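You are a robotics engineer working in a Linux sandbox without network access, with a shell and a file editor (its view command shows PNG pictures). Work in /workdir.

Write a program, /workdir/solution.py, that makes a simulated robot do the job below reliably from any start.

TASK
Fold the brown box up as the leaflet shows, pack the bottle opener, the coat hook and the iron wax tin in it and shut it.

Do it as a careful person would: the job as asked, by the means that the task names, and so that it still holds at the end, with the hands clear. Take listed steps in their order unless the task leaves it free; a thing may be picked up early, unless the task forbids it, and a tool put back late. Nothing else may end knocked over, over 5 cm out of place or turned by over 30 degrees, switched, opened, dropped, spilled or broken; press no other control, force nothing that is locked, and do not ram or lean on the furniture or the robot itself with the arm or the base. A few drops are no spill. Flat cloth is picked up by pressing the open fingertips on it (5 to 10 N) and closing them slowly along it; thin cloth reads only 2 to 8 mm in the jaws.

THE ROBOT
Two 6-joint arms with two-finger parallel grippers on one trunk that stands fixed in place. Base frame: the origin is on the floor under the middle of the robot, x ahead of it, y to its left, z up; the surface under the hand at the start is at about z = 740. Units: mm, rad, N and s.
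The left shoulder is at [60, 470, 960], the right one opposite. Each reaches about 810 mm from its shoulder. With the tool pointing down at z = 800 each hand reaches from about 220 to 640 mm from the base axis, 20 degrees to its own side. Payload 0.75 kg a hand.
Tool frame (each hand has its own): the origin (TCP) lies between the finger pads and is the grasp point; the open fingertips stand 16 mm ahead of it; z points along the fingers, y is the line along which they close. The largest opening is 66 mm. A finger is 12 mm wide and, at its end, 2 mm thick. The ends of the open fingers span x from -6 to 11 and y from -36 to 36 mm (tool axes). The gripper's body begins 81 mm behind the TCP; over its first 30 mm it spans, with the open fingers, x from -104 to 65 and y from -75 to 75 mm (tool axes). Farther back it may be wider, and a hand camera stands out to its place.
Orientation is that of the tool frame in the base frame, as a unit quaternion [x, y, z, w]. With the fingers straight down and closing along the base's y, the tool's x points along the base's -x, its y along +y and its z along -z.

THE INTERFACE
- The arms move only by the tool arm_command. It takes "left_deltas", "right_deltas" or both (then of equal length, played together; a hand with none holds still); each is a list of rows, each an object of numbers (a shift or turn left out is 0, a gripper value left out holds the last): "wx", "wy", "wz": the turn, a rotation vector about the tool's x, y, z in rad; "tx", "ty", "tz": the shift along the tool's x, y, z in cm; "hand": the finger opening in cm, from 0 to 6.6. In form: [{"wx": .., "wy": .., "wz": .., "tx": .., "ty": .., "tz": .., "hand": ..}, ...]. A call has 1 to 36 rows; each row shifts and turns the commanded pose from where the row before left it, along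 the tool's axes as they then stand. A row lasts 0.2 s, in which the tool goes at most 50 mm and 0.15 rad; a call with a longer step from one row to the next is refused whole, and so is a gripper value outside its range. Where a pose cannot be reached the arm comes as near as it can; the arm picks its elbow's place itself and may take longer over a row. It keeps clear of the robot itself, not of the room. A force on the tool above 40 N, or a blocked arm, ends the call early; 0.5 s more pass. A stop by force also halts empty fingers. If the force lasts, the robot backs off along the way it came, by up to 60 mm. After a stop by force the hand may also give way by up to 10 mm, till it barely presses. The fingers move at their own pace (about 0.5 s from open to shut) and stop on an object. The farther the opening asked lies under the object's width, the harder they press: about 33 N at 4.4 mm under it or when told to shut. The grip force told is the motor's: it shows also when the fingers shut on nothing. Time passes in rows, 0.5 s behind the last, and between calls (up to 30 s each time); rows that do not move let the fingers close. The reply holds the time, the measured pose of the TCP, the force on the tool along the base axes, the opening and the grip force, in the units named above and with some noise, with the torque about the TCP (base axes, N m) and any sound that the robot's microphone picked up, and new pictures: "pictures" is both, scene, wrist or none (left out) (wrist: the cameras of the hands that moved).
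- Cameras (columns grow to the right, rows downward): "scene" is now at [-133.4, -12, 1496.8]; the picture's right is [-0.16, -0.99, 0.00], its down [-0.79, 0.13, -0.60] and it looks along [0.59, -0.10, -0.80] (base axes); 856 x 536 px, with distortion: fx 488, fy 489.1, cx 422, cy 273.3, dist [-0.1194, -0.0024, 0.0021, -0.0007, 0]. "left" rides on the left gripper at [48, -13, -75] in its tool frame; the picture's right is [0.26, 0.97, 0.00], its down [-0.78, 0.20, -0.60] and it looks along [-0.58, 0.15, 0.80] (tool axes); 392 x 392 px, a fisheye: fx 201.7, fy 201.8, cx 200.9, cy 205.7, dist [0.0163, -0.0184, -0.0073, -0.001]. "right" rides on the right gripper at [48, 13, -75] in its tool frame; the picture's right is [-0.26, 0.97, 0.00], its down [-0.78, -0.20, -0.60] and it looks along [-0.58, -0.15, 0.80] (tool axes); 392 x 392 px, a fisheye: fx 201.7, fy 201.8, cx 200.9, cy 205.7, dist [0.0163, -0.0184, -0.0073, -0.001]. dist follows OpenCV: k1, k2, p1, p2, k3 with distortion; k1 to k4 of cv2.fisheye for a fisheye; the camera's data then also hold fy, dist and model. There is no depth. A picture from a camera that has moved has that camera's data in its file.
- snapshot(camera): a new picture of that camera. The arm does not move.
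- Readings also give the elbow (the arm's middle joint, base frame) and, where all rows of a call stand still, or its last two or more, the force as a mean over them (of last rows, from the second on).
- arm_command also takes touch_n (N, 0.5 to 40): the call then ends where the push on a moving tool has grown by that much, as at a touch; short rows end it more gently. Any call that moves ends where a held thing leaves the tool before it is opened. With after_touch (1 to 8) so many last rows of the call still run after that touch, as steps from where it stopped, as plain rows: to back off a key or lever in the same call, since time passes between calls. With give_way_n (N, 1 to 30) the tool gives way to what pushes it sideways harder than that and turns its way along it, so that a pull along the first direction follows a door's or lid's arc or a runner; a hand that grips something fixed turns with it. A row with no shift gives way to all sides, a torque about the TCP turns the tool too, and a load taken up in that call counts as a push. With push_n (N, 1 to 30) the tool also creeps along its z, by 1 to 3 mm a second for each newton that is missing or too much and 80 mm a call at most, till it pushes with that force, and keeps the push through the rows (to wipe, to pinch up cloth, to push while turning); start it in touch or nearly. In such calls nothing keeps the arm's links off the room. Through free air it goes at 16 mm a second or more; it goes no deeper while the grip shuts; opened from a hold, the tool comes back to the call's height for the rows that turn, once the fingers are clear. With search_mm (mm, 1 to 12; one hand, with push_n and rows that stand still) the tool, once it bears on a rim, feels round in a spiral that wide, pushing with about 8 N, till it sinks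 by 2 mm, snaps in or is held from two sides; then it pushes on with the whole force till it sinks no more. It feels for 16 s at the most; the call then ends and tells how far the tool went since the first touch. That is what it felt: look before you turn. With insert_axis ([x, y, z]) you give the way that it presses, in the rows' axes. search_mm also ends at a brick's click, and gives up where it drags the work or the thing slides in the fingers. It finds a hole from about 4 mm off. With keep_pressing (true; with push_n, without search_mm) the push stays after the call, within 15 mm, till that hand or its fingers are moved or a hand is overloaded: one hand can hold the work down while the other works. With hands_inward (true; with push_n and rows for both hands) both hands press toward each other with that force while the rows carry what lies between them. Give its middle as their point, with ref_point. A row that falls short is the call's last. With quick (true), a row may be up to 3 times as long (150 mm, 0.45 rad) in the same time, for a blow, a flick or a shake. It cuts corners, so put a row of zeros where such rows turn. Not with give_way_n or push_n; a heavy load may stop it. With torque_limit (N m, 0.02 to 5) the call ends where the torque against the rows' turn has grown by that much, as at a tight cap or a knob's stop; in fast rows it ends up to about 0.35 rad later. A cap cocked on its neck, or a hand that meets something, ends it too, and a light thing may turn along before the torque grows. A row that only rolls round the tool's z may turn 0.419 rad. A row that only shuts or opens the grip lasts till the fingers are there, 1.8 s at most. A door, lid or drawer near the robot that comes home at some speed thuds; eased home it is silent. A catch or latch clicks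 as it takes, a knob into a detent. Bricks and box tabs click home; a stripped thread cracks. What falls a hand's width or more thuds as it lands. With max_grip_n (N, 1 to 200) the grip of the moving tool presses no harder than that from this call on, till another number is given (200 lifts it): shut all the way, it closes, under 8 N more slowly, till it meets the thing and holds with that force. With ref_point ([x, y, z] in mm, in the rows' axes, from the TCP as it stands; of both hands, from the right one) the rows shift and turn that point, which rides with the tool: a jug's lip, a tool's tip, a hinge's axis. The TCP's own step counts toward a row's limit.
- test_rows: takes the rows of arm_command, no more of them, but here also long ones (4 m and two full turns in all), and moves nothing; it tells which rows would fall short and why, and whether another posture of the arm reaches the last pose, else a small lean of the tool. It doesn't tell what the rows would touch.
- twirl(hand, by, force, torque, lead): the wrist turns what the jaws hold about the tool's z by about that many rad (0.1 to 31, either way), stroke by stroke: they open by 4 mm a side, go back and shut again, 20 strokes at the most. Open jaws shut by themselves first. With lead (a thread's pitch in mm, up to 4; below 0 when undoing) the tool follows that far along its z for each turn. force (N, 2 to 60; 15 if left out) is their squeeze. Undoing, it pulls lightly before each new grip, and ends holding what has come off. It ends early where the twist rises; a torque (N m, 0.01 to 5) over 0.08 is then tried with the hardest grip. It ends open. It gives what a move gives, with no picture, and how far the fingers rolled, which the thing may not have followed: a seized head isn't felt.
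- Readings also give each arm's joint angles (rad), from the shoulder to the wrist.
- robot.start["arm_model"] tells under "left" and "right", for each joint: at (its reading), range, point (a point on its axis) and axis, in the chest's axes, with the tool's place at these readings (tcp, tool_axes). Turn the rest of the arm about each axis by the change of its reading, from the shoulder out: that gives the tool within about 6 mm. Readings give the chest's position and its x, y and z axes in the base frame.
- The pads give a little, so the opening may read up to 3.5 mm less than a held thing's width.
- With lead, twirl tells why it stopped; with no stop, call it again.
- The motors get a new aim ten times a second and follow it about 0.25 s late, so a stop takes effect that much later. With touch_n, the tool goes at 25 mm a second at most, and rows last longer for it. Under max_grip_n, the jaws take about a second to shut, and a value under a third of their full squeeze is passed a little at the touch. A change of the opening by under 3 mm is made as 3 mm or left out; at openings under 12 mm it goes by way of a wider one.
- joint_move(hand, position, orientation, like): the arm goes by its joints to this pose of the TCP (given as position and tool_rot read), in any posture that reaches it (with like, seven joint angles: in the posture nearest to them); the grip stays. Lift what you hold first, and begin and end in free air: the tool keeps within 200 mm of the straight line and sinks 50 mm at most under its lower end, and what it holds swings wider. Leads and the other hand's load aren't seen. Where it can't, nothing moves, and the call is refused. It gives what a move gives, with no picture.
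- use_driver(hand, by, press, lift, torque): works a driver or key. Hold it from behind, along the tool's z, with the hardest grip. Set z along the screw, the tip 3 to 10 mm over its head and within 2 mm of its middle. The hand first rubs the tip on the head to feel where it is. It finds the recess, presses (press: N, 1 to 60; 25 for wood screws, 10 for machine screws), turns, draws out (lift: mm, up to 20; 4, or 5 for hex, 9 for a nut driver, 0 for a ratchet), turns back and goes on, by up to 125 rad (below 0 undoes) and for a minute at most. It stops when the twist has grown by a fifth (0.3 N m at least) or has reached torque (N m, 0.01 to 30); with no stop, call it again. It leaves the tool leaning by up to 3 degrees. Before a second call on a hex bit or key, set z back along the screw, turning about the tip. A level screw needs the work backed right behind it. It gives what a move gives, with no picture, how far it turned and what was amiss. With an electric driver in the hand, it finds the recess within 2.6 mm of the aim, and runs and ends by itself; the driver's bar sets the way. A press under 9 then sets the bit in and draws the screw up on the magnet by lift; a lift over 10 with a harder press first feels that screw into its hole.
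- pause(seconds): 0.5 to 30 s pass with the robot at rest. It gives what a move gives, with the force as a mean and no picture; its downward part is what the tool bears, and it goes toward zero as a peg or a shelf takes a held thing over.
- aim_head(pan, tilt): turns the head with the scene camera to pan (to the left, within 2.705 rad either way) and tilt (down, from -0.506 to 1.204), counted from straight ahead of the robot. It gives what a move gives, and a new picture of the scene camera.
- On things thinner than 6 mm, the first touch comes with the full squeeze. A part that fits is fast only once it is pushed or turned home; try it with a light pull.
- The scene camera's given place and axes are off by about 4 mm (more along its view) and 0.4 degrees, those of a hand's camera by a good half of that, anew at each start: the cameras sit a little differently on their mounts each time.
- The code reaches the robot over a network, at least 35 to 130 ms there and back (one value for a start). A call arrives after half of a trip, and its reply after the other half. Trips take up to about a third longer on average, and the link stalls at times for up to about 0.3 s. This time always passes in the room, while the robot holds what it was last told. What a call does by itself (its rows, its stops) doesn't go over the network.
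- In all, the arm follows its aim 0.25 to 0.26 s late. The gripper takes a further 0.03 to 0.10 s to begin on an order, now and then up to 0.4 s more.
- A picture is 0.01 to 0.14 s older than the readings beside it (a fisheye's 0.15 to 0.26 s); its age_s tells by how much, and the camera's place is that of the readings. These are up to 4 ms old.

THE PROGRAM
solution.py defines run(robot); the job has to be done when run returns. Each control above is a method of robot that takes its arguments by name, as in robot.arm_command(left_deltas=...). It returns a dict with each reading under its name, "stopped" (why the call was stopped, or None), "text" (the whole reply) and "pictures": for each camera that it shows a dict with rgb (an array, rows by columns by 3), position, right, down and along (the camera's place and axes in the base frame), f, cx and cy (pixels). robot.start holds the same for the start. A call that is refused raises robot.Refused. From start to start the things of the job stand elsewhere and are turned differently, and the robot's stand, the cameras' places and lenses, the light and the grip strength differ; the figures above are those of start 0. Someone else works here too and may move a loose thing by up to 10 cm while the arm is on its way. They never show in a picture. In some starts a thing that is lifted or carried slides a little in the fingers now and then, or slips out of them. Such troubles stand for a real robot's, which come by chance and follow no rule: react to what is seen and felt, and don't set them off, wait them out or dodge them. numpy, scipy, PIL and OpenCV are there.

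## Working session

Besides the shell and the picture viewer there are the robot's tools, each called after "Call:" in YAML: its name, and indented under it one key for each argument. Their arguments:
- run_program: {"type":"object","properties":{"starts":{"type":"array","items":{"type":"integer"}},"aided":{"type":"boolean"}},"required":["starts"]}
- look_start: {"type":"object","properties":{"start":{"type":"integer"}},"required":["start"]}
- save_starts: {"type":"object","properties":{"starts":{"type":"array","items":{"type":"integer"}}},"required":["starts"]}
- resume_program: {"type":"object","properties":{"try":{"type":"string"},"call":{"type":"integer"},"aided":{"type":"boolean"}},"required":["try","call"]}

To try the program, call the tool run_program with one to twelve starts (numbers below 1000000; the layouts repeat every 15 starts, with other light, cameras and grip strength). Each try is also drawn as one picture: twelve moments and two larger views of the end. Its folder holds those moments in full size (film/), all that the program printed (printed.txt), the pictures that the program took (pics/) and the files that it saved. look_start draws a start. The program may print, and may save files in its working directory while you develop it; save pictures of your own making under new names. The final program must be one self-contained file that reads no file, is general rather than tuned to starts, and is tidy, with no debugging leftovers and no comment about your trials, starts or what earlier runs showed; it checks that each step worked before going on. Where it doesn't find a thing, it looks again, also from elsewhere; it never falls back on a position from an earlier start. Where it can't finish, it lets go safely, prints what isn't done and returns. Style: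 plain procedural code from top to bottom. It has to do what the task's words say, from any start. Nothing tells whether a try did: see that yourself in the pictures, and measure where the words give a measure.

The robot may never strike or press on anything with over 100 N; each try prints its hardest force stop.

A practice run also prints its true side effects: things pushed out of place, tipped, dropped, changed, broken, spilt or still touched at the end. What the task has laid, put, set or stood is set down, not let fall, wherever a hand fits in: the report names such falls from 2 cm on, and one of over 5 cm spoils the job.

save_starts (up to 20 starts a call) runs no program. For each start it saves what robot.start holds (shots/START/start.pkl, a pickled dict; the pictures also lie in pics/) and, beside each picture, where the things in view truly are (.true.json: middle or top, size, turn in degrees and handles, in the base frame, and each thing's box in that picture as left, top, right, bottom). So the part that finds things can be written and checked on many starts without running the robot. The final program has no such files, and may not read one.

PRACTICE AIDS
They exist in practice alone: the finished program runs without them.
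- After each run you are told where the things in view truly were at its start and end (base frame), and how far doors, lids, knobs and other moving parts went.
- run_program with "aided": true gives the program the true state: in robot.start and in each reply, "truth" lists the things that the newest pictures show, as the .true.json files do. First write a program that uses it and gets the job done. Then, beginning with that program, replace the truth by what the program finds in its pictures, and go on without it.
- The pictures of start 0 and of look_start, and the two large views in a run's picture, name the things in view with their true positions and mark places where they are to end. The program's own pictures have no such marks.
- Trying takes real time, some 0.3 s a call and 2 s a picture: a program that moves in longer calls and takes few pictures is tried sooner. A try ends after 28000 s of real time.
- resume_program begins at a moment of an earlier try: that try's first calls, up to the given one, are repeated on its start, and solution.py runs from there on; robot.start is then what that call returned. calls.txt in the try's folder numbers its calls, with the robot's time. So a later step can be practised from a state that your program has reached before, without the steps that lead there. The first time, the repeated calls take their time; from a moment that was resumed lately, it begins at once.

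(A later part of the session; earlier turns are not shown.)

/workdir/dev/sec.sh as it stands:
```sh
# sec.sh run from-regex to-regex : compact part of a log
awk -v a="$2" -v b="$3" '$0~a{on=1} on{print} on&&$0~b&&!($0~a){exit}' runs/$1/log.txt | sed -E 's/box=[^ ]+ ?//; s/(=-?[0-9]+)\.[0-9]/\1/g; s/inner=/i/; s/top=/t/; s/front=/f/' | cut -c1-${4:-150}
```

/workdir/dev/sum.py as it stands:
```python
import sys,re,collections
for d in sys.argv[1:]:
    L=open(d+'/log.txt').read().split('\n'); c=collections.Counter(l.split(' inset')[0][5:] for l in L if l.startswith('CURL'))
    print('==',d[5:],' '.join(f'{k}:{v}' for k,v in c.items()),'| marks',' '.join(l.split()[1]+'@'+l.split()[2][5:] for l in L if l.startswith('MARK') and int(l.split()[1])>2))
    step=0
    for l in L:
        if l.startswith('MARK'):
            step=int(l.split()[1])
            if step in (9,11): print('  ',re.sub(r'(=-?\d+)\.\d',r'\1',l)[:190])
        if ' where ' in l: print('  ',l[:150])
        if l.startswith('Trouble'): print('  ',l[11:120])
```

Call:
run_program:
  starts: [0,5,8,10,12]
  aided: true

```text
start 0: the program ran to its end; ended at 994 s after 508 calls; force stops 5, the hardest at 45 N; side effects: none; picture: runs/070_start0/film.png
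truly, at the start (base frame, mm): brown box middle [433.0, 10.0, 741.0], turned -1.0 degrees; bottle opener middle [263.0, -197.0, 748.0], turned 95.0 degrees; brown box inside top [433.0, 11.0, 743.0], turned -1.0 degrees; coat hook middle [492.0, -203.0, 749.0], turned 150.0 degrees; iron wax tin middle [345.0, -226.0, 749.0], turned 75.0 degrees; brown box left side middle [317.0, 11.0, 741.0], turned to 0.0 degrees (shut 90.0, open 0.0); brown box left front ear middle [316.0, -92.0, 741.0], turned to -0.0 degrees (shut 90.0, open 0.0); brown box left back ear middle [318.0, 111.0, 741.0], turned to 0.0 degrees (shut 90.0, open 0.0); brown box front wall middle [432.0, -92.0, 741.0], turned to -0.0 degrees (shut 90.0, open 0.0); brown box back wall middle [434.0, 111.0, 741.0], turned to -0.0 degrees (shut 90.0, open 0.0); brown box wall top middle [431.0, -120.0, 741.0], turned to -0.0 degrees (shut 90.0, open 0.0); brown box inner wall middle [431.0, -147.0, 741.0], turned to -0.0 degrees (shut 90.0, open 0.0); brown box right side middle [549.0, 8.0, 741.0], turned to 0.0 degrees (shut 90.0, open 0.0); brown box left lid wing middle [329.0, 211.0, 741.0], turned to 0.0 degrees (shut 90.0, open 0.0); brown box right front ear middle [548.0, -94.0, 741.0], turned to -0.0 degrees (shut 90.0, open 0.0); brown box lid middle [435.0, 207.0, 741.0], turned to 0.0 degrees (shut 90.0, open 0.0)
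truly, at the end (base frame, mm): brown box middle [360.0, 108.0, 742.0], turned 0.0 degrees; bottle opener middle [263.0, -197.0, 748.0], turned 95.0 degrees; brown box inside top [360.0, 110.0, 743.0], turned 0.0 degrees; coat hook middle [492.0, -203.0, 749.0], turned 150.0 degrees; iron wax tin middle [345.0, -226.0, 749.0], turned 75.0 degrees; brown box lid flap middle [358.0, 397.0, 742.0], turned to 0.1 degrees (shut 90.0, open 0.0); brown box lid middle [359.0, 305.0, 742.0], turned to -0.0 degrees (shut 90.0, open 0.0); brown box left lid wing middle [253.0, 308.0, 742.0], turned to 0.2 degrees (shut 90.0, open 0.0); brown box right lid wing middle [465.0, 309.0, 742.0], turned to 0.2 degrees (shut 90.0, open 0.0); brown box left back ear middle [293.0, 179.0, 769.0], turned to 93.3 degrees (shut 90.0, open 0.0); brown box back wall middle [360.0, 209.0, 742.0], turned to -0.0 degrees (shut 90.0, open 0.0); brown box right back ear middle [426.0, 180.0, 769.0], turned to 93.3 degrees (shut 90.0, open 0.0); brown box left side middle [266.0, 107.0, 766.0], turned to 84.1 degrees (shut 90.0, open 0.0); brown box right side middle [454.0, 109.0, 766.0], turned to 84.5 degrees (shut 90.0, open 0.0); scrap tray middle [377.0, -730.0, 752.0], turned -90.0 degrees; brown box inner wall middle [361.0, 24.0, 797.0], turned to 66.1 degrees (shut 90.0, open 0.0)
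truly, parts that move: brown box left side turns from 90 (shut) to 0 (open) degrees: 0 at the start, 0 to 141 on the way, 84.1 at the end; brown box left front ear turns from 90 (shut) to 0 (open) degrees: -0 at the start, -13.4 to 148 on the way, 87.1 at the end; brown box left back ear turns from 90 (shut) to 0 (open) degrees: 0 at the start, -13.4 to 158.8 on the way, 93.3 at the end; brown box front wall turns from 90 (shut) to 0 (open) degrees: -0 at the start, -1.9 to 91.7 on the way, 52.5 at the end; brown box back wall turns from 90 (shut) to 0 (open) degrees: -0 at the start, -0.7 to 0.4 on the way, -0 at the end; brown box wall top turns from 90 (shut) to 0 (open) degrees: -0 at the start, -0.2 to 69 on the way, 38.4 at the end; brown box inner wall turns from 90 (shut) to 0 (open) degrees: -0 at the start, -1.2 to 112.4 on the way, 66.1 at the end; brown box right side turns from 90 (shut) to 0 (open) degrees: 0 at the start, 0 to 141.5 on the way, 84.5 at the end
Trouble in locking the front wall: the front wall's tabs are not home
Trouble in locking the front wall: the right arm was stopped on its way
Trouble in locking the front wall: the right arm was stopped on its way
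Trouble in locking the front wall: the right arm was stopped on its way
Trouble in locking the front wall: the right arm was stopped on its way
Trouble in locking the front wall: the right arm was stopped on its way
Not done: locking the front wall, folding the flap and wings, raising the rear wall, packing the things, shutting the lid

start 5: the program ran to its end; ended at 2736 s after 1503 calls; force stops 2, the hardest at 40 N; side effects: none; picture: runs/070_start5/film.png
truly, at the start (base frame, mm): brown box middle [367.0, 11.0, 741.0], turned -18.0 degrees; bottle opener middle [563.0, -195.0, 748.0], turned -20.0 degrees; brown box inside top [367.0, 13.0, 743.0], turned -18.0 degrees; coat hook middle [404.0, -214.0, 749.0], turned 166.0 degrees; iron wax tin middle [265.0, -255.0, 749.0], turned 66.0 degrees; brown box right front ear middle [444.0, -123.0, 741.0], turned to -0.0 degrees (shut 90.0, open 0.0); brown box inner wall middle [317.0, -137.0, 741.0], turned to -0.0 degrees (shut 90.0, open 0.0); brown box wall top middle [326.0, -111.0, 741.0], turned to -0.0 degrees (shut 90.0, open 0.0); brown box left side middle [256.0, 48.0, 741.0], turned to 0.0 degrees (shut 90.0, open 0.0); brown box front wall middle [334.0, -85.0, 741.0], turned to -0.0 degrees (shut 90.0, open 0.0); brown box left front ear middle [224.0, -49.0, 741.0], turned to -0.0 degrees (shut 90.0, open 0.0); brown box left back ear middle [288.0, 143.0, 741.0], turned to 0.0 degrees (shut 90.0, open 0.0); brown box back wall middle [399.0, 107.0, 741.0], turned to -0.0 degrees (shut 90.0, open 0.0); brown box right side middle [477.0, -26.0, 741.0], turned to 0.0 degrees (shut 90.0, open 0.0); brown box left lid wing middle [330.0, 235.0, 741.0], turned to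 0.0 degrees (shut 90.0, open 0.0); brown box lid middle [429.0, 198.0, 741.0], turned to 0.0 degrees (shut 90.0, open 0.0)
truly, at the end (base frame, mm): brown box middle [344.0, 44.0, 741.0], turned 0.0 degrees; bottle opener middle [297.0, 47.0, 751.0], turned 91.0 degrees; brown box inside top [344.0, 45.0, 743.0], turned 0.0 degrees; coat hook middle [367.0, 50.0, 752.0], turned -89.0 degrees; iron wax tin middle [342.0, 23.0, 752.0], turned 98.0 degrees; brown box back wall middle [344.0, 121.0, 766.0], turned to 87.9 degrees (shut 90.0, open 0.0); brown box left back ear middle [279.0, 116.0, 766.0], turned to 91.1 degrees (shut 90.0, open 0.0); brown box right back ear middle [408.0, 116.0, 766.0], turned to 92.3 degrees (shut 90.0, open 0.0); brown box lid middle [344.0, 50.0, 787.0], turned to 94.7 degrees (shut 90.0, open 0.0); brown box wall top middle [344.0, -30.0, 791.0], turned to 80.6 degrees (shut 90.0, open 0.0); brown box left lid wing middle [258.0, 48.0, 768.0], turned to 93.1 degrees (shut 90.0, open 0.0); brown box right lid wing middle [428.0, 48.0, 769.0], turned to 96.9 degrees (shut 90.0, open 0.0); brown box left side middle [252.0, 43.0, 766.0], turned to 89.7 degrees (shut 90.0, open 0.0); brown box front wall middle [344.0, -33.0, 766.0], turned to 89.5 degrees (shut 90.0, open 0.0); brown box right side middle [435.0, 44.0, 766.0], turned to 89.8 degrees (shut 90.0, open 0.0); brown box inner wall middle [344.0, -26.0, 767.0], turned to 98.4 degrees (shut 90.0, open 0.0)
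truly, parts that move: brown box right front ear turns from 90 (shut) to 0 (open) degrees: -0 at the start, -18.3 to 148 on the way, 89.6 at the end; brown box inner wall turns from 90 (shut) to 0 (open) degrees: -0 at the start, -0 to 109.8 on the way, 98.4 at the end; brown box wall top turns from 90 (shut) to 0 (open) degrees: -0 at the start, -0.2 to 97.7 on the way, 80.6 at the end; brown box left side turns from 90 (shut) to 0 (open) degrees: 0 at the start, 0 to 145.5 on the way, 89.7 at the end; brown box front wall turns from 90 (shut) to 0 (open) degrees: -0 at the start, -1.3 to 90.8 on the way, 89.5 at the end; brown box left front ear turns from 90 (shut) to 0 (open) degrees: -0 at the start, -25.5 to 147.5 on the way, 89.6 at the end; brown box left back ear turns from 90 (shut) to 0 (open) degrees: 0 at the start, -25.5 to 157.8 on the way, 91.1 at the end; brown box back wall turns from 90 (shut) to 0 (open) degrees: -0 at the start, -0.7 to 90.7 on the way, 87.9 at the end
Trouble in locking the front wall: the front wall's tabs are not home
Trouble in folding the flap and wings: the flap panel does not stay folded
Trouble in folding the flap and wings: the flap panel does not stay folded
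Trouble in folding the flap and wings: the flap panel does not stay folded
Trouble in folding the flap and wings: the left arm was stopped on its way
Trouble in folding the flap and wings: the left arm was stopped on its way
The box is folded, packed and shut.

start 8: the program ran to its end; ended at 1507 s after 870 calls; force stops 2, the hardest at 43 N; side effects: none; picture: runs/070_start8/film.png
truly, at the start (base frame, mm): brown box middle [441.0, 164.0, 741.0], turned 0.0 degrees; bottle opener middle [375.0, -138.0, 748.0], turned 12.0 degrees; brown box inside top [441.0, 166.0, 743.0], turned 0.0 degrees; coat hook middle [643.0, -240.0, 749.0], turned 4.0 degrees; iron wax tin middle [375.0, -242.0, 749.0], turned -61.0 degrees; brown box left side middle [325.0, 164.0, 741.0], turned to 0.0 degrees (shut 90.0, open 0.0); brown box left front ear middle [326.0, 61.0, 741.0], turned to -0.0 degrees (shut 90.0, open 0.0); brown box front wall middle [442.0, 63.0, 741.0], turned to -0.0 degrees (shut 90.0, open 0.0); brown box wall top middle [442.0, 35.0, 741.0], turned to -0.0 degrees (shut 90.0, open 0.0); brown box left back ear middle [325.0, 264.0, 741.0], turned to 0.0 degrees (shut 90.0, open 0.0); brown box inner wall middle [442.0, 8.0, 741.0], turned to -0.0 degrees (shut 90.0, open 0.0); brown box back wall middle [441.0, 266.0, 741.0], turned to -0.0 degrees (shut 90.0, open 0.0); brown box right side middle [557.0, 165.0, 741.0], turned to 0.0 degrees (shut 90.0, open 0.0); brown box right front ear middle [558.0, 63.0, 741.0], turned to -0.0 degrees (shut 90.0, open 0.0); brown box left lid wing middle [334.0, 364.0, 741.0], turned to 0.0 degrees (shut 90.0, open 0.0); brown box lid middle [440.0, 362.0, 741.0], turned to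 0.0 degrees (shut 90.0, open 0.0)
truly, at the end (base frame, mm): brown box middle [344.0, 44.0, 741.0], turned 0.0 degrees; bottle opener middle [295.0, 45.0, 751.0], turned 90.0 degrees; brown box inside top [344.0, 46.0, 743.0], turned 0.0 degrees; coat hook middle [328.0, -384.0, 749.0], turned 5.0 degrees; iron wax tin middle [375.0, -242.0, 749.0], turned -61.0 degrees; brown box lid flap middle [343.0, 272.0, 883.0], turned to 42.9 degrees (shut 90.0, open 0.0); brown box lid middle [344.0, 214.0, 818.0], turned to -0.2 degrees (shut 90.0, open 0.0); brown box left lid wing middle [257.0, 204.0, 835.0], turned to 91.4 degrees (shut 90.0, open 0.0); brown box right lid wing middle [430.0, 204.0, 835.0], turned to 92.2 degrees (shut 90.0, open 0.0); brown box back wall middle [344.0, 140.0, 757.0], turned to 39.5 degrees (shut 90.0, open 0.0); scrap tray middle [477.0, -630.0, 752.0], turned -90.0 degrees; brown box left back ear middle [279.0, 116.0, 767.0], turned to 92.7 degrees (shut 90.0, open 0.0); brown box right back ear middle [408.0, 116.0, 767.0], turned to 92.8 degrees (shut 90.0, open 0.0); brown box wall top middle [344.0, -29.0, 791.0], turned to 81.3 degrees (shut 90.0, open 0.0); brown box left side middle [252.0, 44.0, 766.0], turned to 88.8 degrees (shut 90.0, open 0.0); brown box front wall middle [344.0, -33.0, 766.0], turned to 89.5 degrees (shut 90.0, open 0.0)
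truly, parts that move: brown box left side turns from 90 (shut) to 0 (open) degrees: 0 at the start, 0 to 139.9 on the way, 88.8 at the end; brown box left front ear turns from 90 (shut) to 0 (open) degrees: -0 at the start, -11.2 to 147.2 on the way, 89.6 at the end; brown box front wall turns from 90 (shut) to 0 (open) degrees: -0 at the start, -1.2 to 94.9 on the way, 89.5 at the end; brown box wall top turns from 90 (shut) to 0 (open) degrees: -0 at the start, -0.1 to 98 on the way, 81.3 at the end; brown box left back ear turns from 90 (shut) to 0 (open) degrees: 0 at the start, -11.5 to 158.3 on the way, 92.7 at the end; brown box inner wall turns from 90 (shut) to 0 (open) degrees: -0 at the start, -1.3 to 110.8 on the way, 97.8 at the end; brown box back wall turns from 90 (shut) to 0 (open) degrees: -0 at the start, -1 to 87.4 on the way, 39.5 at the end; brown box right side turns from 90 (shut) to 0 (open) degrees: 0 at the start, 0 to 142.6 on the way, 88.8 at the end
Trouble in folding the sides: the left arm was stopped on its way
Trouble in locking the front wall: the right arm was stopped on its way
Trouble in packing the things: the coat hook is not to be seen
Trouble in packing the things: the coat hook is not to be seen
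Trouble in packing the things: the coat hook is not to be seen
Trouble in packing the things: the coat hook is not to be seen
Trouble in packing the things: the coat hook is not to be seen
Trouble in packing the things: the coat hook is not to be seen
Not done: packing the things, shutting the lid

start 10: the program ran to its end; ended at 1539 s after 865 calls; force stops 1, the hardest at 40 N; side effects: none; picture: runs/070_start10/film.png
truly, at the start (base frame, mm): brown box middle [406.0, 96.0, 741.0], turned 34.0 degrees; bottle opener middle [322.0, -144.0, 748.0], turned 157.0 degrees; brown box inside top [405.0, 97.0, 743.0], turned 34.0 degrees; coat hook middle [400.0, -255.0, 749.0], turned -89.0 degrees; iron wax tin middle [521.0, -321.0, 749.0], turned 31.0 degrees; brown box back wall middle [350.0, 180.0, 741.0], turned to -0.0 degrees (shut 90.0, open 0.0); brown box left back ear middle [254.0, 115.0, 741.0], turned to 0.0 degrees (shut 90.0, open 0.0); brown box left side middle [310.0, 31.0, 741.0], turned to 0.0 degrees (shut 90.0, open 0.0); brown box left front ear middle [367.0, -54.0, 741.0], turned to -0.0 degrees (shut 90.0, open 0.0); brown box lid middle [297.0, 260.0, 741.0], turned to -0.0 degrees (shut 90.0, open 0.0); brown box left lid wing middle [207.0, 204.0, 741.0], turned to 0.0 degrees (shut 90.0, open 0.0); brown box front wall middle [462.0, 11.0, 741.0], turned to -0.0 degrees (shut 90.0, open 0.0); brown box right back ear middle [447.0, 244.0, 741.0], turned to 0.0 degrees (shut 90.0, open 0.0); brown box right side middle [503.0, 160.0, 741.0], turned to 0.0 degrees (shut 90.0, open 0.0); brown box inner wall middle [493.0, -35.0, 741.0], turned to -0.0 degrees (shut 90.0, open 0.0); brown box wall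 top middle [478.0, -12.0, 741.0], turned to -0.0 degrees (shut 90.0, open 0.0)
truly, at the end (base frame, mm): brown box middle [341.0, 35.0, 741.0], turned -1.0 degrees; bottle opener middle [293.0, 40.0, 751.0], turned 90.0 degrees; brown box inside top [341.0, 37.0, 743.0], turned -1.0 degrees; brown box back wall middle [342.0, 112.0, 766.0], turned to 88.3 degrees (shut 90.0, open 0.0); brown box left back ear middle [278.0, 110.0, 766.0], turned to 89.5 degrees (shut 90.0, open 0.0); brown box right back ear middle [406.0, 107.0, 766.0], turned to 90.6 degrees (shut 90.0, open 0.0); scrap tray middle [427.0, -680.0, 752.0], turned -90.0 degrees; brown box lid middle [341.0, 42.0, 787.0], turned to 94.3 degrees (shut 90.0, open 0.0); brown box wall top middle [339.0, -38.0, 791.0], turned to 82.0 degrees (shut 90.0, open 0.0); brown box front wall middle [339.0, -42.0, 766.0], turned to 89.5 degrees (shut 90.0, open 0.0); brown box left lid wing middle [255.0, 41.0, 768.0], turned to 92.9 degrees (shut 90.0, open 0.0); brown box inner wall middle [339.0, -35.0, 767.0], turned to 97.1 degrees (shut 90.0, open 0.0); brown box left side middle [249.0, 37.0, 766.0], turned to 89.6 degrees (shut 90.0, open 0.0); brown box right lid wing middle [427.0, 38.0, 768.0], turned to 90.8 degrees (shut 90.0, open 0.0); brown box lid flap middle [339.0, -30.0, 764.0], turned to 85.6 degrees (shut 90.0, open 0.0); brown box right side middle [432.0, 33.0, 766.0], turned to 89.7 degrees (shut 90.0, open 0.0)
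truly, parts that move: brown box back wall turns from 90 (shut) to 0 (open) degrees: -0 at the start, -0.9 to 90.6 on the way, 88.3 at the end; brown box left back ear turns from 90 (shut) to 0 (open) degrees: 0 at the start, -26.7 to 158.5 on the way, 89.5 at the end; brown box left side turns from 90 (shut) to 0 (open) degrees: 0 at the start, 0 to 145.8 on the way, 89.6 at the end; brown box left front ear turns from 90 (shut) to 0 (open) degrees: -0 at the start, -26.8 to 147.6 on the way, 89.6 at the end; brown box lid turns from 90 (shut) to 0 (open) degrees: -0 at the start, -0.2 to 94.3 on the way, 94.3 at the end; brown box left lid wing turns from 90 (shut) to 0 (open) degrees: 0 at the start, 0 to 156.4 on the way, 92.9 at the end; brown box front wall turns from 90 (shut) to 0 (open) degrees: -0 at the start, -1.4 to 90.9 on the way, 89.5 at the end; brown box right back ear turns from 90 (shut) to 0 (open) degrees: 0 at the start, -16.9 to 157.5 on the way, 90.6 at the end
Trouble in folding the flap and wings: the left arm was stopped on its way
The box is folded, packed and shut.

start 12: the program ran to its end; ended at 2040 s after 1123 calls; force stops 1, the hardest at 40 N; side effects: none; picture: runs/070_start12/film.png
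truly, at the start (base frame, mm): brown box middle [431.0, 54.0, 741.0], turned 4.0 degrees; bottle opener middle [628.0, -167.0, 748.0], turned 15.0 degrees; brown box inside top [431.0, 56.0, 743.0], turned 4.0 degrees; coat hook middle [582.0, -328.0, 749.0], turned -23.0 degrees; iron wax tin middle [488.0, -208.0, 749.0], turned 119.0 degrees; brown box inner wall middle [443.0, -102.0, 741.0], turned to -0.0 degrees (shut 90.0, open 0.0); brown box wall top middle [441.0, -75.0, 741.0], turned to -0.0 degrees (shut 90.0, open 0.0); brown box front wall middle [439.0, -47.0, 741.0], turned to -0.0 degrees (shut 90.0, open 0.0); brown box left front ear middle [323.0, -57.0, 741.0], turned to -0.0 degrees (shut 90.0, open 0.0); brown box left side middle [315.0, 45.0, 741.0], turned to 0.0 degrees (shut 90.0, open 0.0); brown box left back ear middle [307.0, 146.0, 741.0], turned to 0.0 degrees (shut 90.0, open 0.0); brown box right front ear middle [554.0, -39.0, 741.0], turned to -0.0 degrees (shut 90.0, open 0.0); brown box left lid wing middle [310.0, 246.0, 741.0], turned to 0.0 degrees (shut 90.0, open 0.0); brown box back wall middle [423.0, 155.0, 741.0], turned to -0.0 degrees (shut 90.0, open 0.0); brown box lid middle [416.0, 251.0, 741.0], turned to 0.0 degrees (shut 90.0, open 0.0); brown box right side middle [547.0, 63.0, 741.0], turned to 0.0 degrees (shut 90.0, open 0.0)
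truly, at the end (base frame, mm): brown box middle [343.0, 42.0, 741.0], turned 0.0 degrees; brown box inside top [343.0, 44.0, 743.0], turned 0.0 degrees; iron wax tin middle [341.0, 25.0, 752.0], turned -149.0 degrees; brown box back wall middle [343.0, 119.0, 766.0], turned to 88.0 degrees (shut 90.0, open 0.0); brown box left back ear middle [279.0, 115.0, 766.0], turned to 91.2 degrees (shut 90.0, open 0.0); brown box right back ear middle [407.0, 113.0, 766.0], turned to 93.3 degrees (shut 90.0, open 0.0); brown box lid middle [343.0, 49.0, 788.0], turned to 94.3 degrees (shut 90.0, open 0.0); brown box wall top middle [342.0, -32.0, 791.0], turned to 81.2 degrees (shut 90.0, open 0.0); brown box left lid wing middle [256.0, 47.0, 769.0], turned to 92.4 degrees (shut 90.0, open 0.0); brown box front wall middle [342.0, -35.0, 766.0], turned to 89.5 degrees (shut 90.0, open 0.0); brown box right lid wing middle [428.0, 46.0, 769.0], turned to 95.4 degrees (shut 90.0, open 0.0); brown box left side middle [251.0, 42.0, 766.0], turned to 89.7 degrees (shut 90.0, open 0.0); brown box inner wall middle [342.0, -28.0, 767.0], turned to 97.9 degrees (shut 90.0, open 0.0); scrap tray middle [477.0, -730.0, 752.0], turned -90.0 degrees; brown box right side middle [434.0, 42.0, 766.0], turned to 89.8 degrees (shut 90.0, open 0.0)
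truly, parts that move: brown box inner wall turns from 90 (shut) to 0 (open) degrees: -0 at the start, -1.4 to 111.1 on the way, 97.9 at the end; brown box wall top turns from 90 (shut) to 0 (open) degrees: -0 at the start, -0.2 to 97.1 on the way, 81.2 at the end; brown box front wall turns from 90 (shut) to 0 (open) degrees: -0 at the start, -1.2 to 91.1 on the way, 89.5 at the end; brown box left front ear turns from 90 (shut) to 0 (open) degrees: -0 at the start, -24.9 to 147.6 on the way, 89.6 at the end; brown box left side turns from 90 (shut) to 0 (open) degrees: 0 at the start, 0 to 145.2 on the way, 89.7 at the end; brown box left back ear turns from 90 (shut) to 0 (open) degrees: 0 at the start, -24.8 to 158.3 on the way, 91.2 at the end; brown box right front ear turns from 90 (shut) to 0 (open) degrees: -0 at the start, -13.6 to 147.5 on the way, 89.6 at the end; brown box left lid wing turns from 90 (shut) to 0 (open) degrees: 0 at the start, 0 to 155.8 on the way, 92.4 at the end
Trouble in folding the flap and wings: the flap panel does not stay folded
Trouble in folding the flap and wings: the left arm was stopped on its way
The box is folded, packed and shut.
```

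```bash
cd /workdir; rm -rf src_070; cp -r src src_070; python3 dev/sum.py runs/070_start* | grep -v "coat hook is not\|pack_things" | cut -c1-200
```

```text
== 070_start0 near:2 far:3 top:2 | marks 3@82 4@209 5@264 6@333
   locking the front wall: the front wall's tabs are not home
   #378 where ['lock_front:937'] 
   locking the front wall: the right arm was stopped on its way
   #404 where ['lock_front:925', 'roll_front:872', 'move:279', 'send:233'] 
   locking the front wall: the right arm was stopped on its way
   #425 where ['lock_front:925', 'roll_front:860', 'move:279', 'send:233'] 
   locking the front wall: the right arm was stopped on its way
   #446 where ['lock_front:925', 'roll_front:860', 'move:279', 'send:233'] 
   locking the front wall: the right arm was stopped on its way
   #483 where ['lock_front:925', 'roll_front:871', 'move:279', 'send:233'] 
   locking the front wall: the right arm was stopped on its way
   #504 where ['lock_front:925', 'roll_front:860', 'move:279', 'send:233'] 
== 070_start10 near:3 far:4 top:3 flap:8 near wing:4 far wing:3 | marks 3@82 4@236 5@291 6@386 7@433 8@715 9@745 10@825 11@865
   folding the flap and wings: the left arm was stopped on its way
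   #617 where ['crease_lid:944', 'fold_over:798', 'curl:769', 'roll_hand:746', 'move:279', 'send:233'] 
   MARK 9 call=745 t=1351 box=361,86,0/-1/0 back=38 front=89 inner=97 nbe=92 nfe=89 nw=92 near=89 flap=48 fbe=92 ffe=89 fw=90 far=88 top=81
   MARK 11 call=865 t=1539 box=341,35,0/-1/0 back=88 front=89 inner=97 nbe=89 nfe=89 nw=92 near=89 lid=94 flap=85 fbe=90 ffe=89 fw=90 far=89 top=82
== 070_start12 near:3 far:3 top:2 flap:23 near wing:3 far wing:4 | marks 3@82 4@222 5@277 6@346 7@388 8@972 9@1002 10@1083 11@1123
   folding the flap and wings: the flap panel does not stay folded
   #622 where ['crease_lid:943', 'fold_over:799'] box=351,70,1/-6/0
   folding the flap and wings: the left arm was stopped on its way
   #855 where ['crease_lid:944', 'fold_over:798', 'curl:769', 'roll_hand:746', 'move:279', 'send:233'] 
   MARK 9 call=1002 t=1832 box=362,87,0/0/0 back=39 front=89 inner=98 nbe=92 nfe=89 nw=92 near=89 flap=53 fbe=91 ffe=89 fw=95 far=88 top=81
   MARK 11 call=1123 t=2039 box=343,42,0/0/0 back=88 front=89 inner=97 nbe=91 nfe=89 nw=92 near=89 lid=94 flap=85 fbe=93 ffe=89 fw=95 far=89 top=81
== 070_start5 near:3 far:4 top:2 flap:41 near wing:3 far wing:4 | marks 3@82 4@220 5@275 6@343 7@429 8@1346 9@1376 10@1463 11@1503
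   locking the front wall: the front wall's tabs are not home
   #395 where ['lock_front:937'] 
   folding the flap and wings: the flap panel does not stay folded
   #654 where ['crease_lid:943', 'fold_over:799'] box=345,65,1/-7/0
   folding the flap and wings: the flap panel does not stay folded
   #886 where ['crease_lid:943', 'fold_over:799'] box=362,68,1/-5/0
   folding the flap and wings: the flap panel does not stay folded
   #1116 where ['crease_lid:943', 'fold_over:799'] box=362,68,1/-4/0
   folding the flap and wings: the left arm was stopped on its way
   #1212 where ['crease_lid:943', 'fold_over:798', 'curl:769', 'roll_hand:746', 'move:279', 'send:233'] 
   folding the flap and wings: the left arm was stopped on its way
   #1240 where ['crease_lid:944', 'fold_over:798', 'curl:769', 'roll_hand:746', 'move:279', 'send:233'] 
   MARK 9 call=1376 t=2516 box=364,90,0/0/0 back=39 front=89 inner=98 nbe=91 nfe=89 nw=93 near=89 flap=44 fbe=91 ffe=89 fw=97 far=88 top=80
   MARK 11 call=1503 t=2736 box=344,44,0/0/0 back=87 front=89 inner=98 nbe=91 nfe=89 nw=93 near=89 lid=94 flap=85 fbe=92 ffe=89 fw=96 far=89 top=80
== 070_start8 near:3 far:3 top:2 flap:4 near wing:3 far wing:3 | marks 3@82 4@203 5@258 6@327 7@404 8@595 9@625
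   folding the sides: the left arm was stopped on its way
   #138 where ['fold_sides:880', 'fold_over:798', 'curl:777', 'roll_hand:746', 'move:279', 'send:233'] 
   locking the front wall: the right arm was stopped on its way
   #358 where ['lock_front:925', 'roll_front:872', 'move:279', 'send:233'] 
   MARK 9 call=625 t=1121 box=363,90,0/0/0 back=40 front=89 inner=97 nbe=92 nfe=89 nw=91 near=88 flap=43 fbe=92 ffe=89 fw=92 far=88 top=81
```

View /workdir/runs/070_start10/film.png

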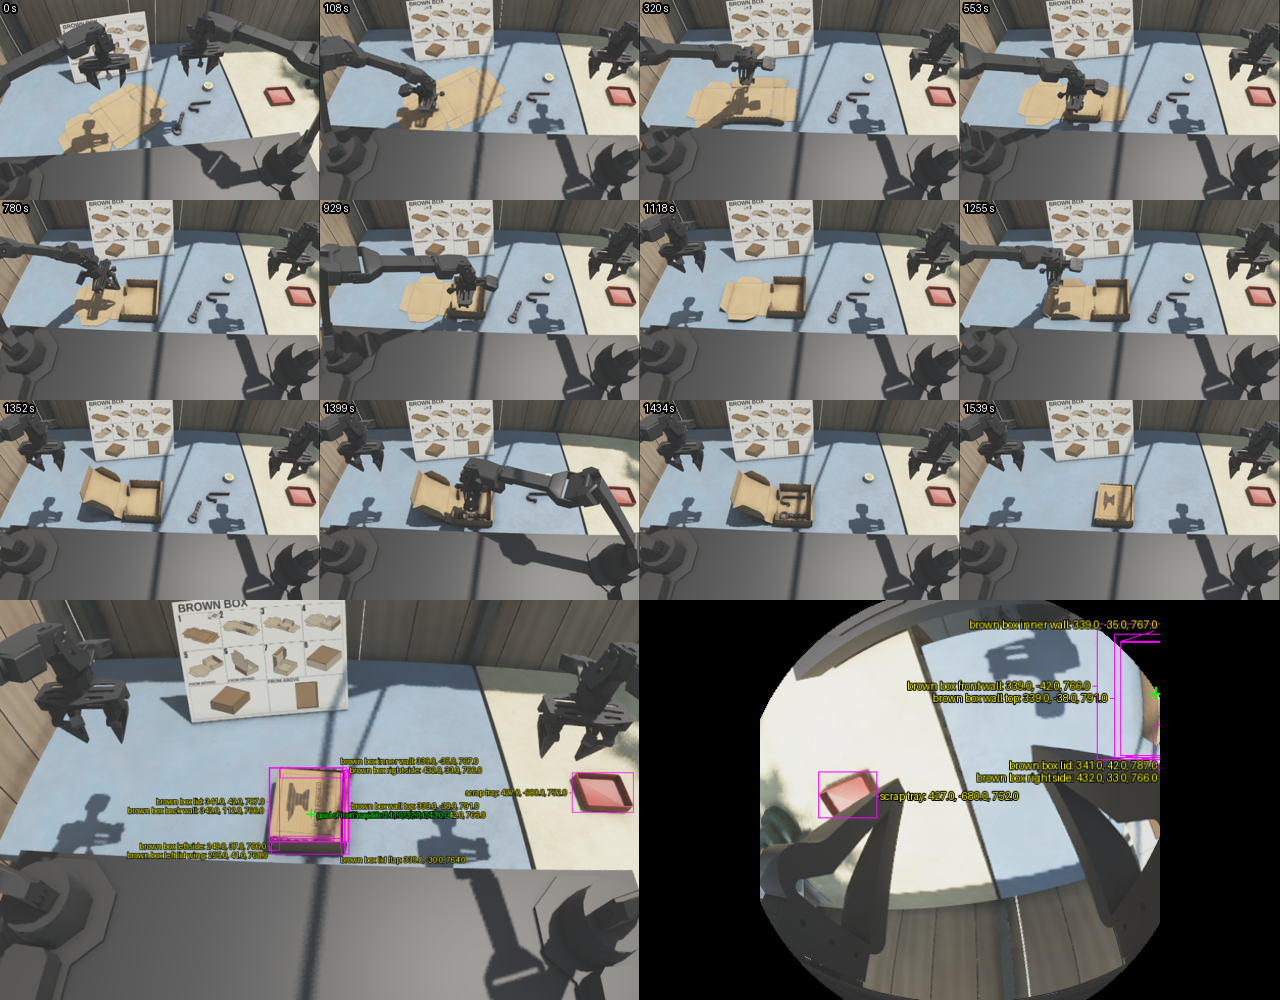

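```bash
cd /workdir; for s in 0 5 8; do echo == $s; grep "MARK 5" runs/070_start$s/log.txt; sh dev/sec.sh 070_start$s 'MARK 6' 'Trouble' 110 | grep -v "seen\|joint_move\| stop " | tail -n +5 | head -24; done
```

```text
== 0
MARK 5 call=264 t=498 box=367,115,1/1/0 inner=0.2 nbe=93.9 nfe=87.0 near=84.2 fbe=93.0 ffe=86.7 far=84.5
 352r [-0 -68 57] e[0 -2 1] F-3 g53.8/0 f90 i7 nfe=92 ffe=92 t30
 353r [-0 -62 52] e[1 -1 3] F4 g50.4/0 f91 i11 nfe=105 ffe=104 far=83 t47
 354r [-0 -60 44] e[2 0 6] F7 g47.3/0 i13 t65
 355r [0 -59 34] e[3 3 13] F12 g43.4/0 i33 t57
 356r [-0 -60 27] e[4 6 19] F17 g39.2/0 i50 nfe=102 ffe=102 far=84 t50
 357r [-0 -63 21] e[4 7 22] F19 g36.4/8 f91 i70 nfe=99 near=85 ffe=99 t40
 358r [0 -66 15] e[-0 4 3] F3 g26.6/1 f88 i86 nfe=89 near=87 ffe=89 far=87 t68
 359r [0 -66 15] e[0 -3 2] F10 g8.1/33 f90 i111 near=88 far=88
 360r [0 -75 15] e[-0 5 3] F-4 g8.1/34 i112 t67
 362r [0 -75 15] e[-1 4 3] F-7 g8.7/9 
 363r [-0 -75 10] e[-0 4 7] F14 g9.0/9 
 364r [0 -75 6] e[-2 4 -1] F10 g9.2/6 i111 t68
 365r [0 -75 6] e[-2 2 -1] F1 g27.2/1 f89 i107 t63
 366r [-0 -75 86] e[-1 1 2] F-2 g26.9/0 f52 i66 nfe=87 near=84 ffe=87 far=84 t38
 367r [-0 -73 144] e[-0 -0 2] F-1 g3.9/0 
 368r [-0 -73 66] e[0 -0 1] F2 g3.9/0 
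 369r [0 -73 54] e[1 -9 -6] F17 g3.9/0 f37 i78 near=90 far=90 t47
 371r [1 -83 52] e[-0 1 1] F-2 g3.9/0 f39 i76 near=84 far=84 t43
 372r [1 -114 136] e[1 0 0] F-2 g3.9/0 f41 i66 t38
Trouble in locking the front wall: the front wall's tabs are not home
== 5
MARK 5 call=275 t=511 box=370,115,1/0/0 nbe=93.4 nfe=86.4 near=86.1 fbe=93.4 ffe=86.5 far=85.0
 362r [0 -68 57] e[2 0 1] F-2 g53.8/0 f90 i13 nfe=91 ffe=92 t28
 363r [0 -62 51] e[3 1 2] F4 g50.6/0 i16 nfe=96 ffe=94 t45
 364r [0 -60 44] e[3 3 4] F4 g46.6/1 ffe=97 t64
 365r [-0 -59 35] e[4 4 6] F8 g43.7/0 i30 ffe=96 far=86 t70
 366r [-0 -60 27] e[3 4 2] F5 g40.5/0 i34 nfe=93 near=88 ffe=93 far=88 t86
 367r [0 -62 20] e[3 3 5] F6 g33.8/2 f89 i35 nfe=91 near=90 ffe=91 far=90 t97
 368r [0 -66 15] e[3 3 6] F9 g25.2/4 i52
 369r [0 -67 15] e[3 3 6] F4 g25.2/4  stopped in row 1 (right hand): the held thing left the tool; the command
 372r [0 -67 15] e[3 1 5] F10 g19.9/32 i61 nfe=89 ffe=89 t96
 373r [0 -69 16] e[3 2 5] F1 g17.0/23 f88 i75 t88
 374r [0 -71 15] e[3 3 7] F6 g17.6/24 near=89 far=89
 375r [-0 -70 16] e[2 0 7] F2 g10.7/27 f89 i104 far=88 t70
 376r [-0 -74 15] e[2 3 7] F7 g9.4/23 f90 i109 nfe=90 near=88 ffe=90 t68
 377r [0 -74 15] e[2 3 7] F1 g8.4/24 nfe=89 ffe=89 t70
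 379r [0 -74 15] e[2 3 7] F-2 g8.4/24 
 380r [-0 -74 10] e[3 4 12] F20 g8.4/24 
 381r [-0 -74 6] e[3 4 15] F25 g8.4/24 i105 t74
 382r [-0 -74 6] e[-0 1 -1] F1 g26.2/0 f89 i103 t75
 383r [-0 -74 86] e[1 2 2] F-2 g26.2/0 
 384r [0 -73 144] e[-2 1 0] F-1 g3.8/0 
 385r [0 -73 66] e[-0 1 -1] F1 g3.8/0 
 386r [0 -73 54] e[-1 -3 -4] F18 g3.8/0 i101 t77
 388r [-1 -76 54] e[1 -1 -2] F-4 g3.8/0 i100 t79
 389r [-1 -107 139] e[1 0 1] F-2 g3.8/0 
== 8
MARK 5 call=258 t=466 box=371,119,1/1/0 back=-0.0 nbe=93.6 nfe=85.1 near=76.5 fbe=93.4 ffe=85.9 far=84.8
 346r [-0 -68 57] e[1 -2 -1] F-3 g53.2/0 f92 i8 nfe=98 ffe=108 t29
 347r [0 -63 51] e[1 -1 -0] F5 g53.2/0 f94 i11 nfe=108 ffe=135 far=82 t47
 348r [-0 -60 44] e[3 2 7] F10 g46.7/0 f94 i13 nfe=119 near=79 far=81 t59
 349r [0 -59 35] e[5 1 19] F21 g45.1/0 i17 nfe=120 near=80 ffe=130 far=80
 350r [-0 -60 27] e[6 6 27] F25 g38.1/0 i20 nfe=121 near=80 ffe=125
 351r [-0 -63 21] e[6 12 34] F25 g32.4/0 f94 i22 nfe=122
 352r [-0 -67 15] e[6 18 40] F26 g28.1/7 i19 nfe=123 near=82 ffe=125 far=81 t62
 353r [-0 -67 15] e[6 16 39] F26 g7.0/8 f93 i12 nfe=125 near=83 far=83 t70
 354r [-0 -76 15] e[6 16 39] F17 g4.6/0 f87 nfe=119 near=84 ffe=116 far=85 t77
 356r [-0 -76 15] e[6 15 38] F17 g0.0/11 f89 i10 nfe=120 near=85 far=86
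 357r [-0 -76 10] e[6 16 41] F34 g0.0/12 i7 nfe=121 near=91 far=91 t88
 358r [0 -76 6] e[6 17 47] F5 g0.0/0 f90 i8 nfe=114 near=88 ffe=97 far=88 t81 stopped in row 2 (right hand): t
Trouble in locking the front wall: the right arm was stopped on its way
```

```bash
cd /workdir; awk '/Trouble/{n++} n==1||n==2' runs/070_start0/log.txt | grep -v "seen\|joint_move\| stop " | sed -E 's/box=[^ ]+ ?//; s/(=-?[0-9]+)\.[0-9]/\1/g; s/inner=/i/; s/top=/t/; s/front=/f/' | cut -c1-110 | tail -n +6; echo; awk '/Trouble in lock/{n++} n==1' runs/070_start8/log.txt | grep -v "seen\|joint_move\| stop " | sed -E 's/box=[^ ]+ ?//; s/(=-?[0-9]+)\.[0-9]/\1/g; s/inner=/i/; s/top=/t/; s/front=/f/' | cut -c1-110 | sed -n '8,26p'
```

```text
 392r [-0 -68 57] e[-1 9 20] F7 g53.5/0 f74 i58 nfe=103 ffe=99 t50
 393r [-0 -63 52] e[0 12 20] F15 g51.2/0 f78 i56 nfe=108 near=86 ffe=87 t51
 394r [0 -60 44] e[1 13 21] F16 g46.8/0 f81 i55 nfe=111 near=87 t51
 395r [-0 -59 34] e[1 14 26] F19 g43.4/0 f83 i52 nfe=115 near=89 ffe=88 t55
 396r [-0 -60 27] e[1 18 31] F21 g40.0/0 f86 i49 nfe=118 near=91 ffe=90 t57
 397r [-0 -62 21] e[1 19 36] F23 g33.9/0 f88 i48 nfe=120 near=92 ffe=92 t58
 398r [-0 -67 15] e[1 20 40] F26 g24.4/0 f90 i45 ffe=95 t59
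 399r [-0 -67 15] e[2 12 39] F32 g7.0/6 i41 t62
 400r [0 -76 15] e[2 19 39] F16 g4.5/0 f89 i44 nfe=117 ffe=93
 402r [0 -76 15] e[2 17 39] F18 g0.0/15 f90 i46 nfe=115 ffe=94 t60
 403r [-0 -76 10] e[2 18 44] F35 g0.0/16 i44 ffe=95 t62
 404r [0 -76 6] e[2 18 48] F4 g0.3/1 i59 nfe=94 near=86 ffe=93 t56 stopped in row 3 (right hand): the force on
Trouble in locking the front wall: the right arm was stopped on its way
#404 where ['lock_front:925', 'roll_front:872', 'move:279', 'send:233'] 
 405r [0 -76 6] e[-3 8 108] F-3 g24.1/0 f52 i61 nfe=87 near=84 ffe=87 t38
 406l [-0 42 6] e[2 59 103] F-2 g30.0/0 far=82
 412l [-0 42 96] e[0 0 1] F2 g3.6/0 
 413l [0 42 18] e[-1 0 0] F2 g3.6/0 
 414l [0 42 6] e[-1 1 -1] F23 g3.6/0 f51
 415r [0 -183 140] e[-1 0 1] F2 g50.1/0 
 416r [0 -183 62] e[-0 -0 0] F2 g50.1/0 
 417r [0 -152 54] e[0 -1 1] F2 g50.1/0 
 418r [-0 -68 57] e[0 5 14] F4 g53.2/0 f85 nfe=88 ffe=88
 419r [-0 -63 52] e[8 4 15] F12 g52.9/0 
 420r [0 -60 44] e[9 5 16] F11 g46.8/0 f88 nfe=89 ffe=90
 421r [0 -59 34] e[9 6 21] F16 g43.7/0 f91 nfe=96 ffe=94 t37
 422r [-0 -60 27] e[9 6 26] F20 g40.3/1 nfe=100 ffe=97
 423r [-0 -62 21] e[9 7 31] F24 g34.7/3 
 424r [-0 -66 15] e[9 7 35] F27 g27.4/8 i70 t32
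 425r [0 -66 15] e[10 -0 35] F2 g12.3/29 i101 nfe=92 ffe=92 far=83 t25 stopped in row 4 (right hand): the forc

 369r [0 -182 140] e[0 1 1] F2 g50.2/0 
 370r [-0 -182 63] e[2 -1 1] F3 g50.2/0 
 371r [0 -153 54] e[-0 1 1] F3 g50.2/0 
 372r [0 -68 57] e[-1 2 1] F-3 g54.3/0 f81 nfe=89 ffe=87 t52
 373r [-0 -63 52] e[-1 3 2] F4 g51.6/0 f84 i11 nfe=99 near=78 ffe=95 far=80 t61
 374r [0 -60 44] e[0 5 5] F4 g47.5/2 f90 i14 nfe=110 near=82 ffe=104 far=84 t66
 375r [-0 -59 35] e[0 5 10] F10 g45.4/4 i22 near=88 ffe=105 far=87 t73
 376r [-0 -60 27] e[1 6 14] F14 g43.2/7 i38 nfe=109 near=90 ffe=104 far=88 t66
 377r [0 -62 21] e[0 3 4] F6 g33.5/2 i39 nfe=92 ffe=91 far=90 t97
 378r [-0 -67 15] e[0 3 6] F2 g24.6/4 i53 nfe=91 ffe=91 t97 stopped in row 4 (right hand): the held thing left
 381r [-0 -67 15] e[0 3 5] F8 g24.3/3 i54 nfe=90 ffe=90
 382r [-0 -67 15] e[1 1 5] F11 g21.1/22 i60 t96
 383r [-0 -69 16] e[0 1 5] F2 g19.2/18 f88 i63 t95
 384r [0 -70 14] e[1 3 7] F7 g20.0/19 
 385r [-0 -69 16] e[0 1 7] F3 g17.3/22 i72 near=89 far=89 t89
 386r [-0 -70 15] e[0 3 8] F8 g18.1/24 i73
 387r [-0 -70 16] e[0 0 7] F3 g14.3/15 i91 near=88 far=88 t77
 388r [0 -72 15] e[1 3 8] F8 g14.9/16 i92
 389r [0 -72 16] e[0 1 6] F2 g11.1/23 f89 i104 t70
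```

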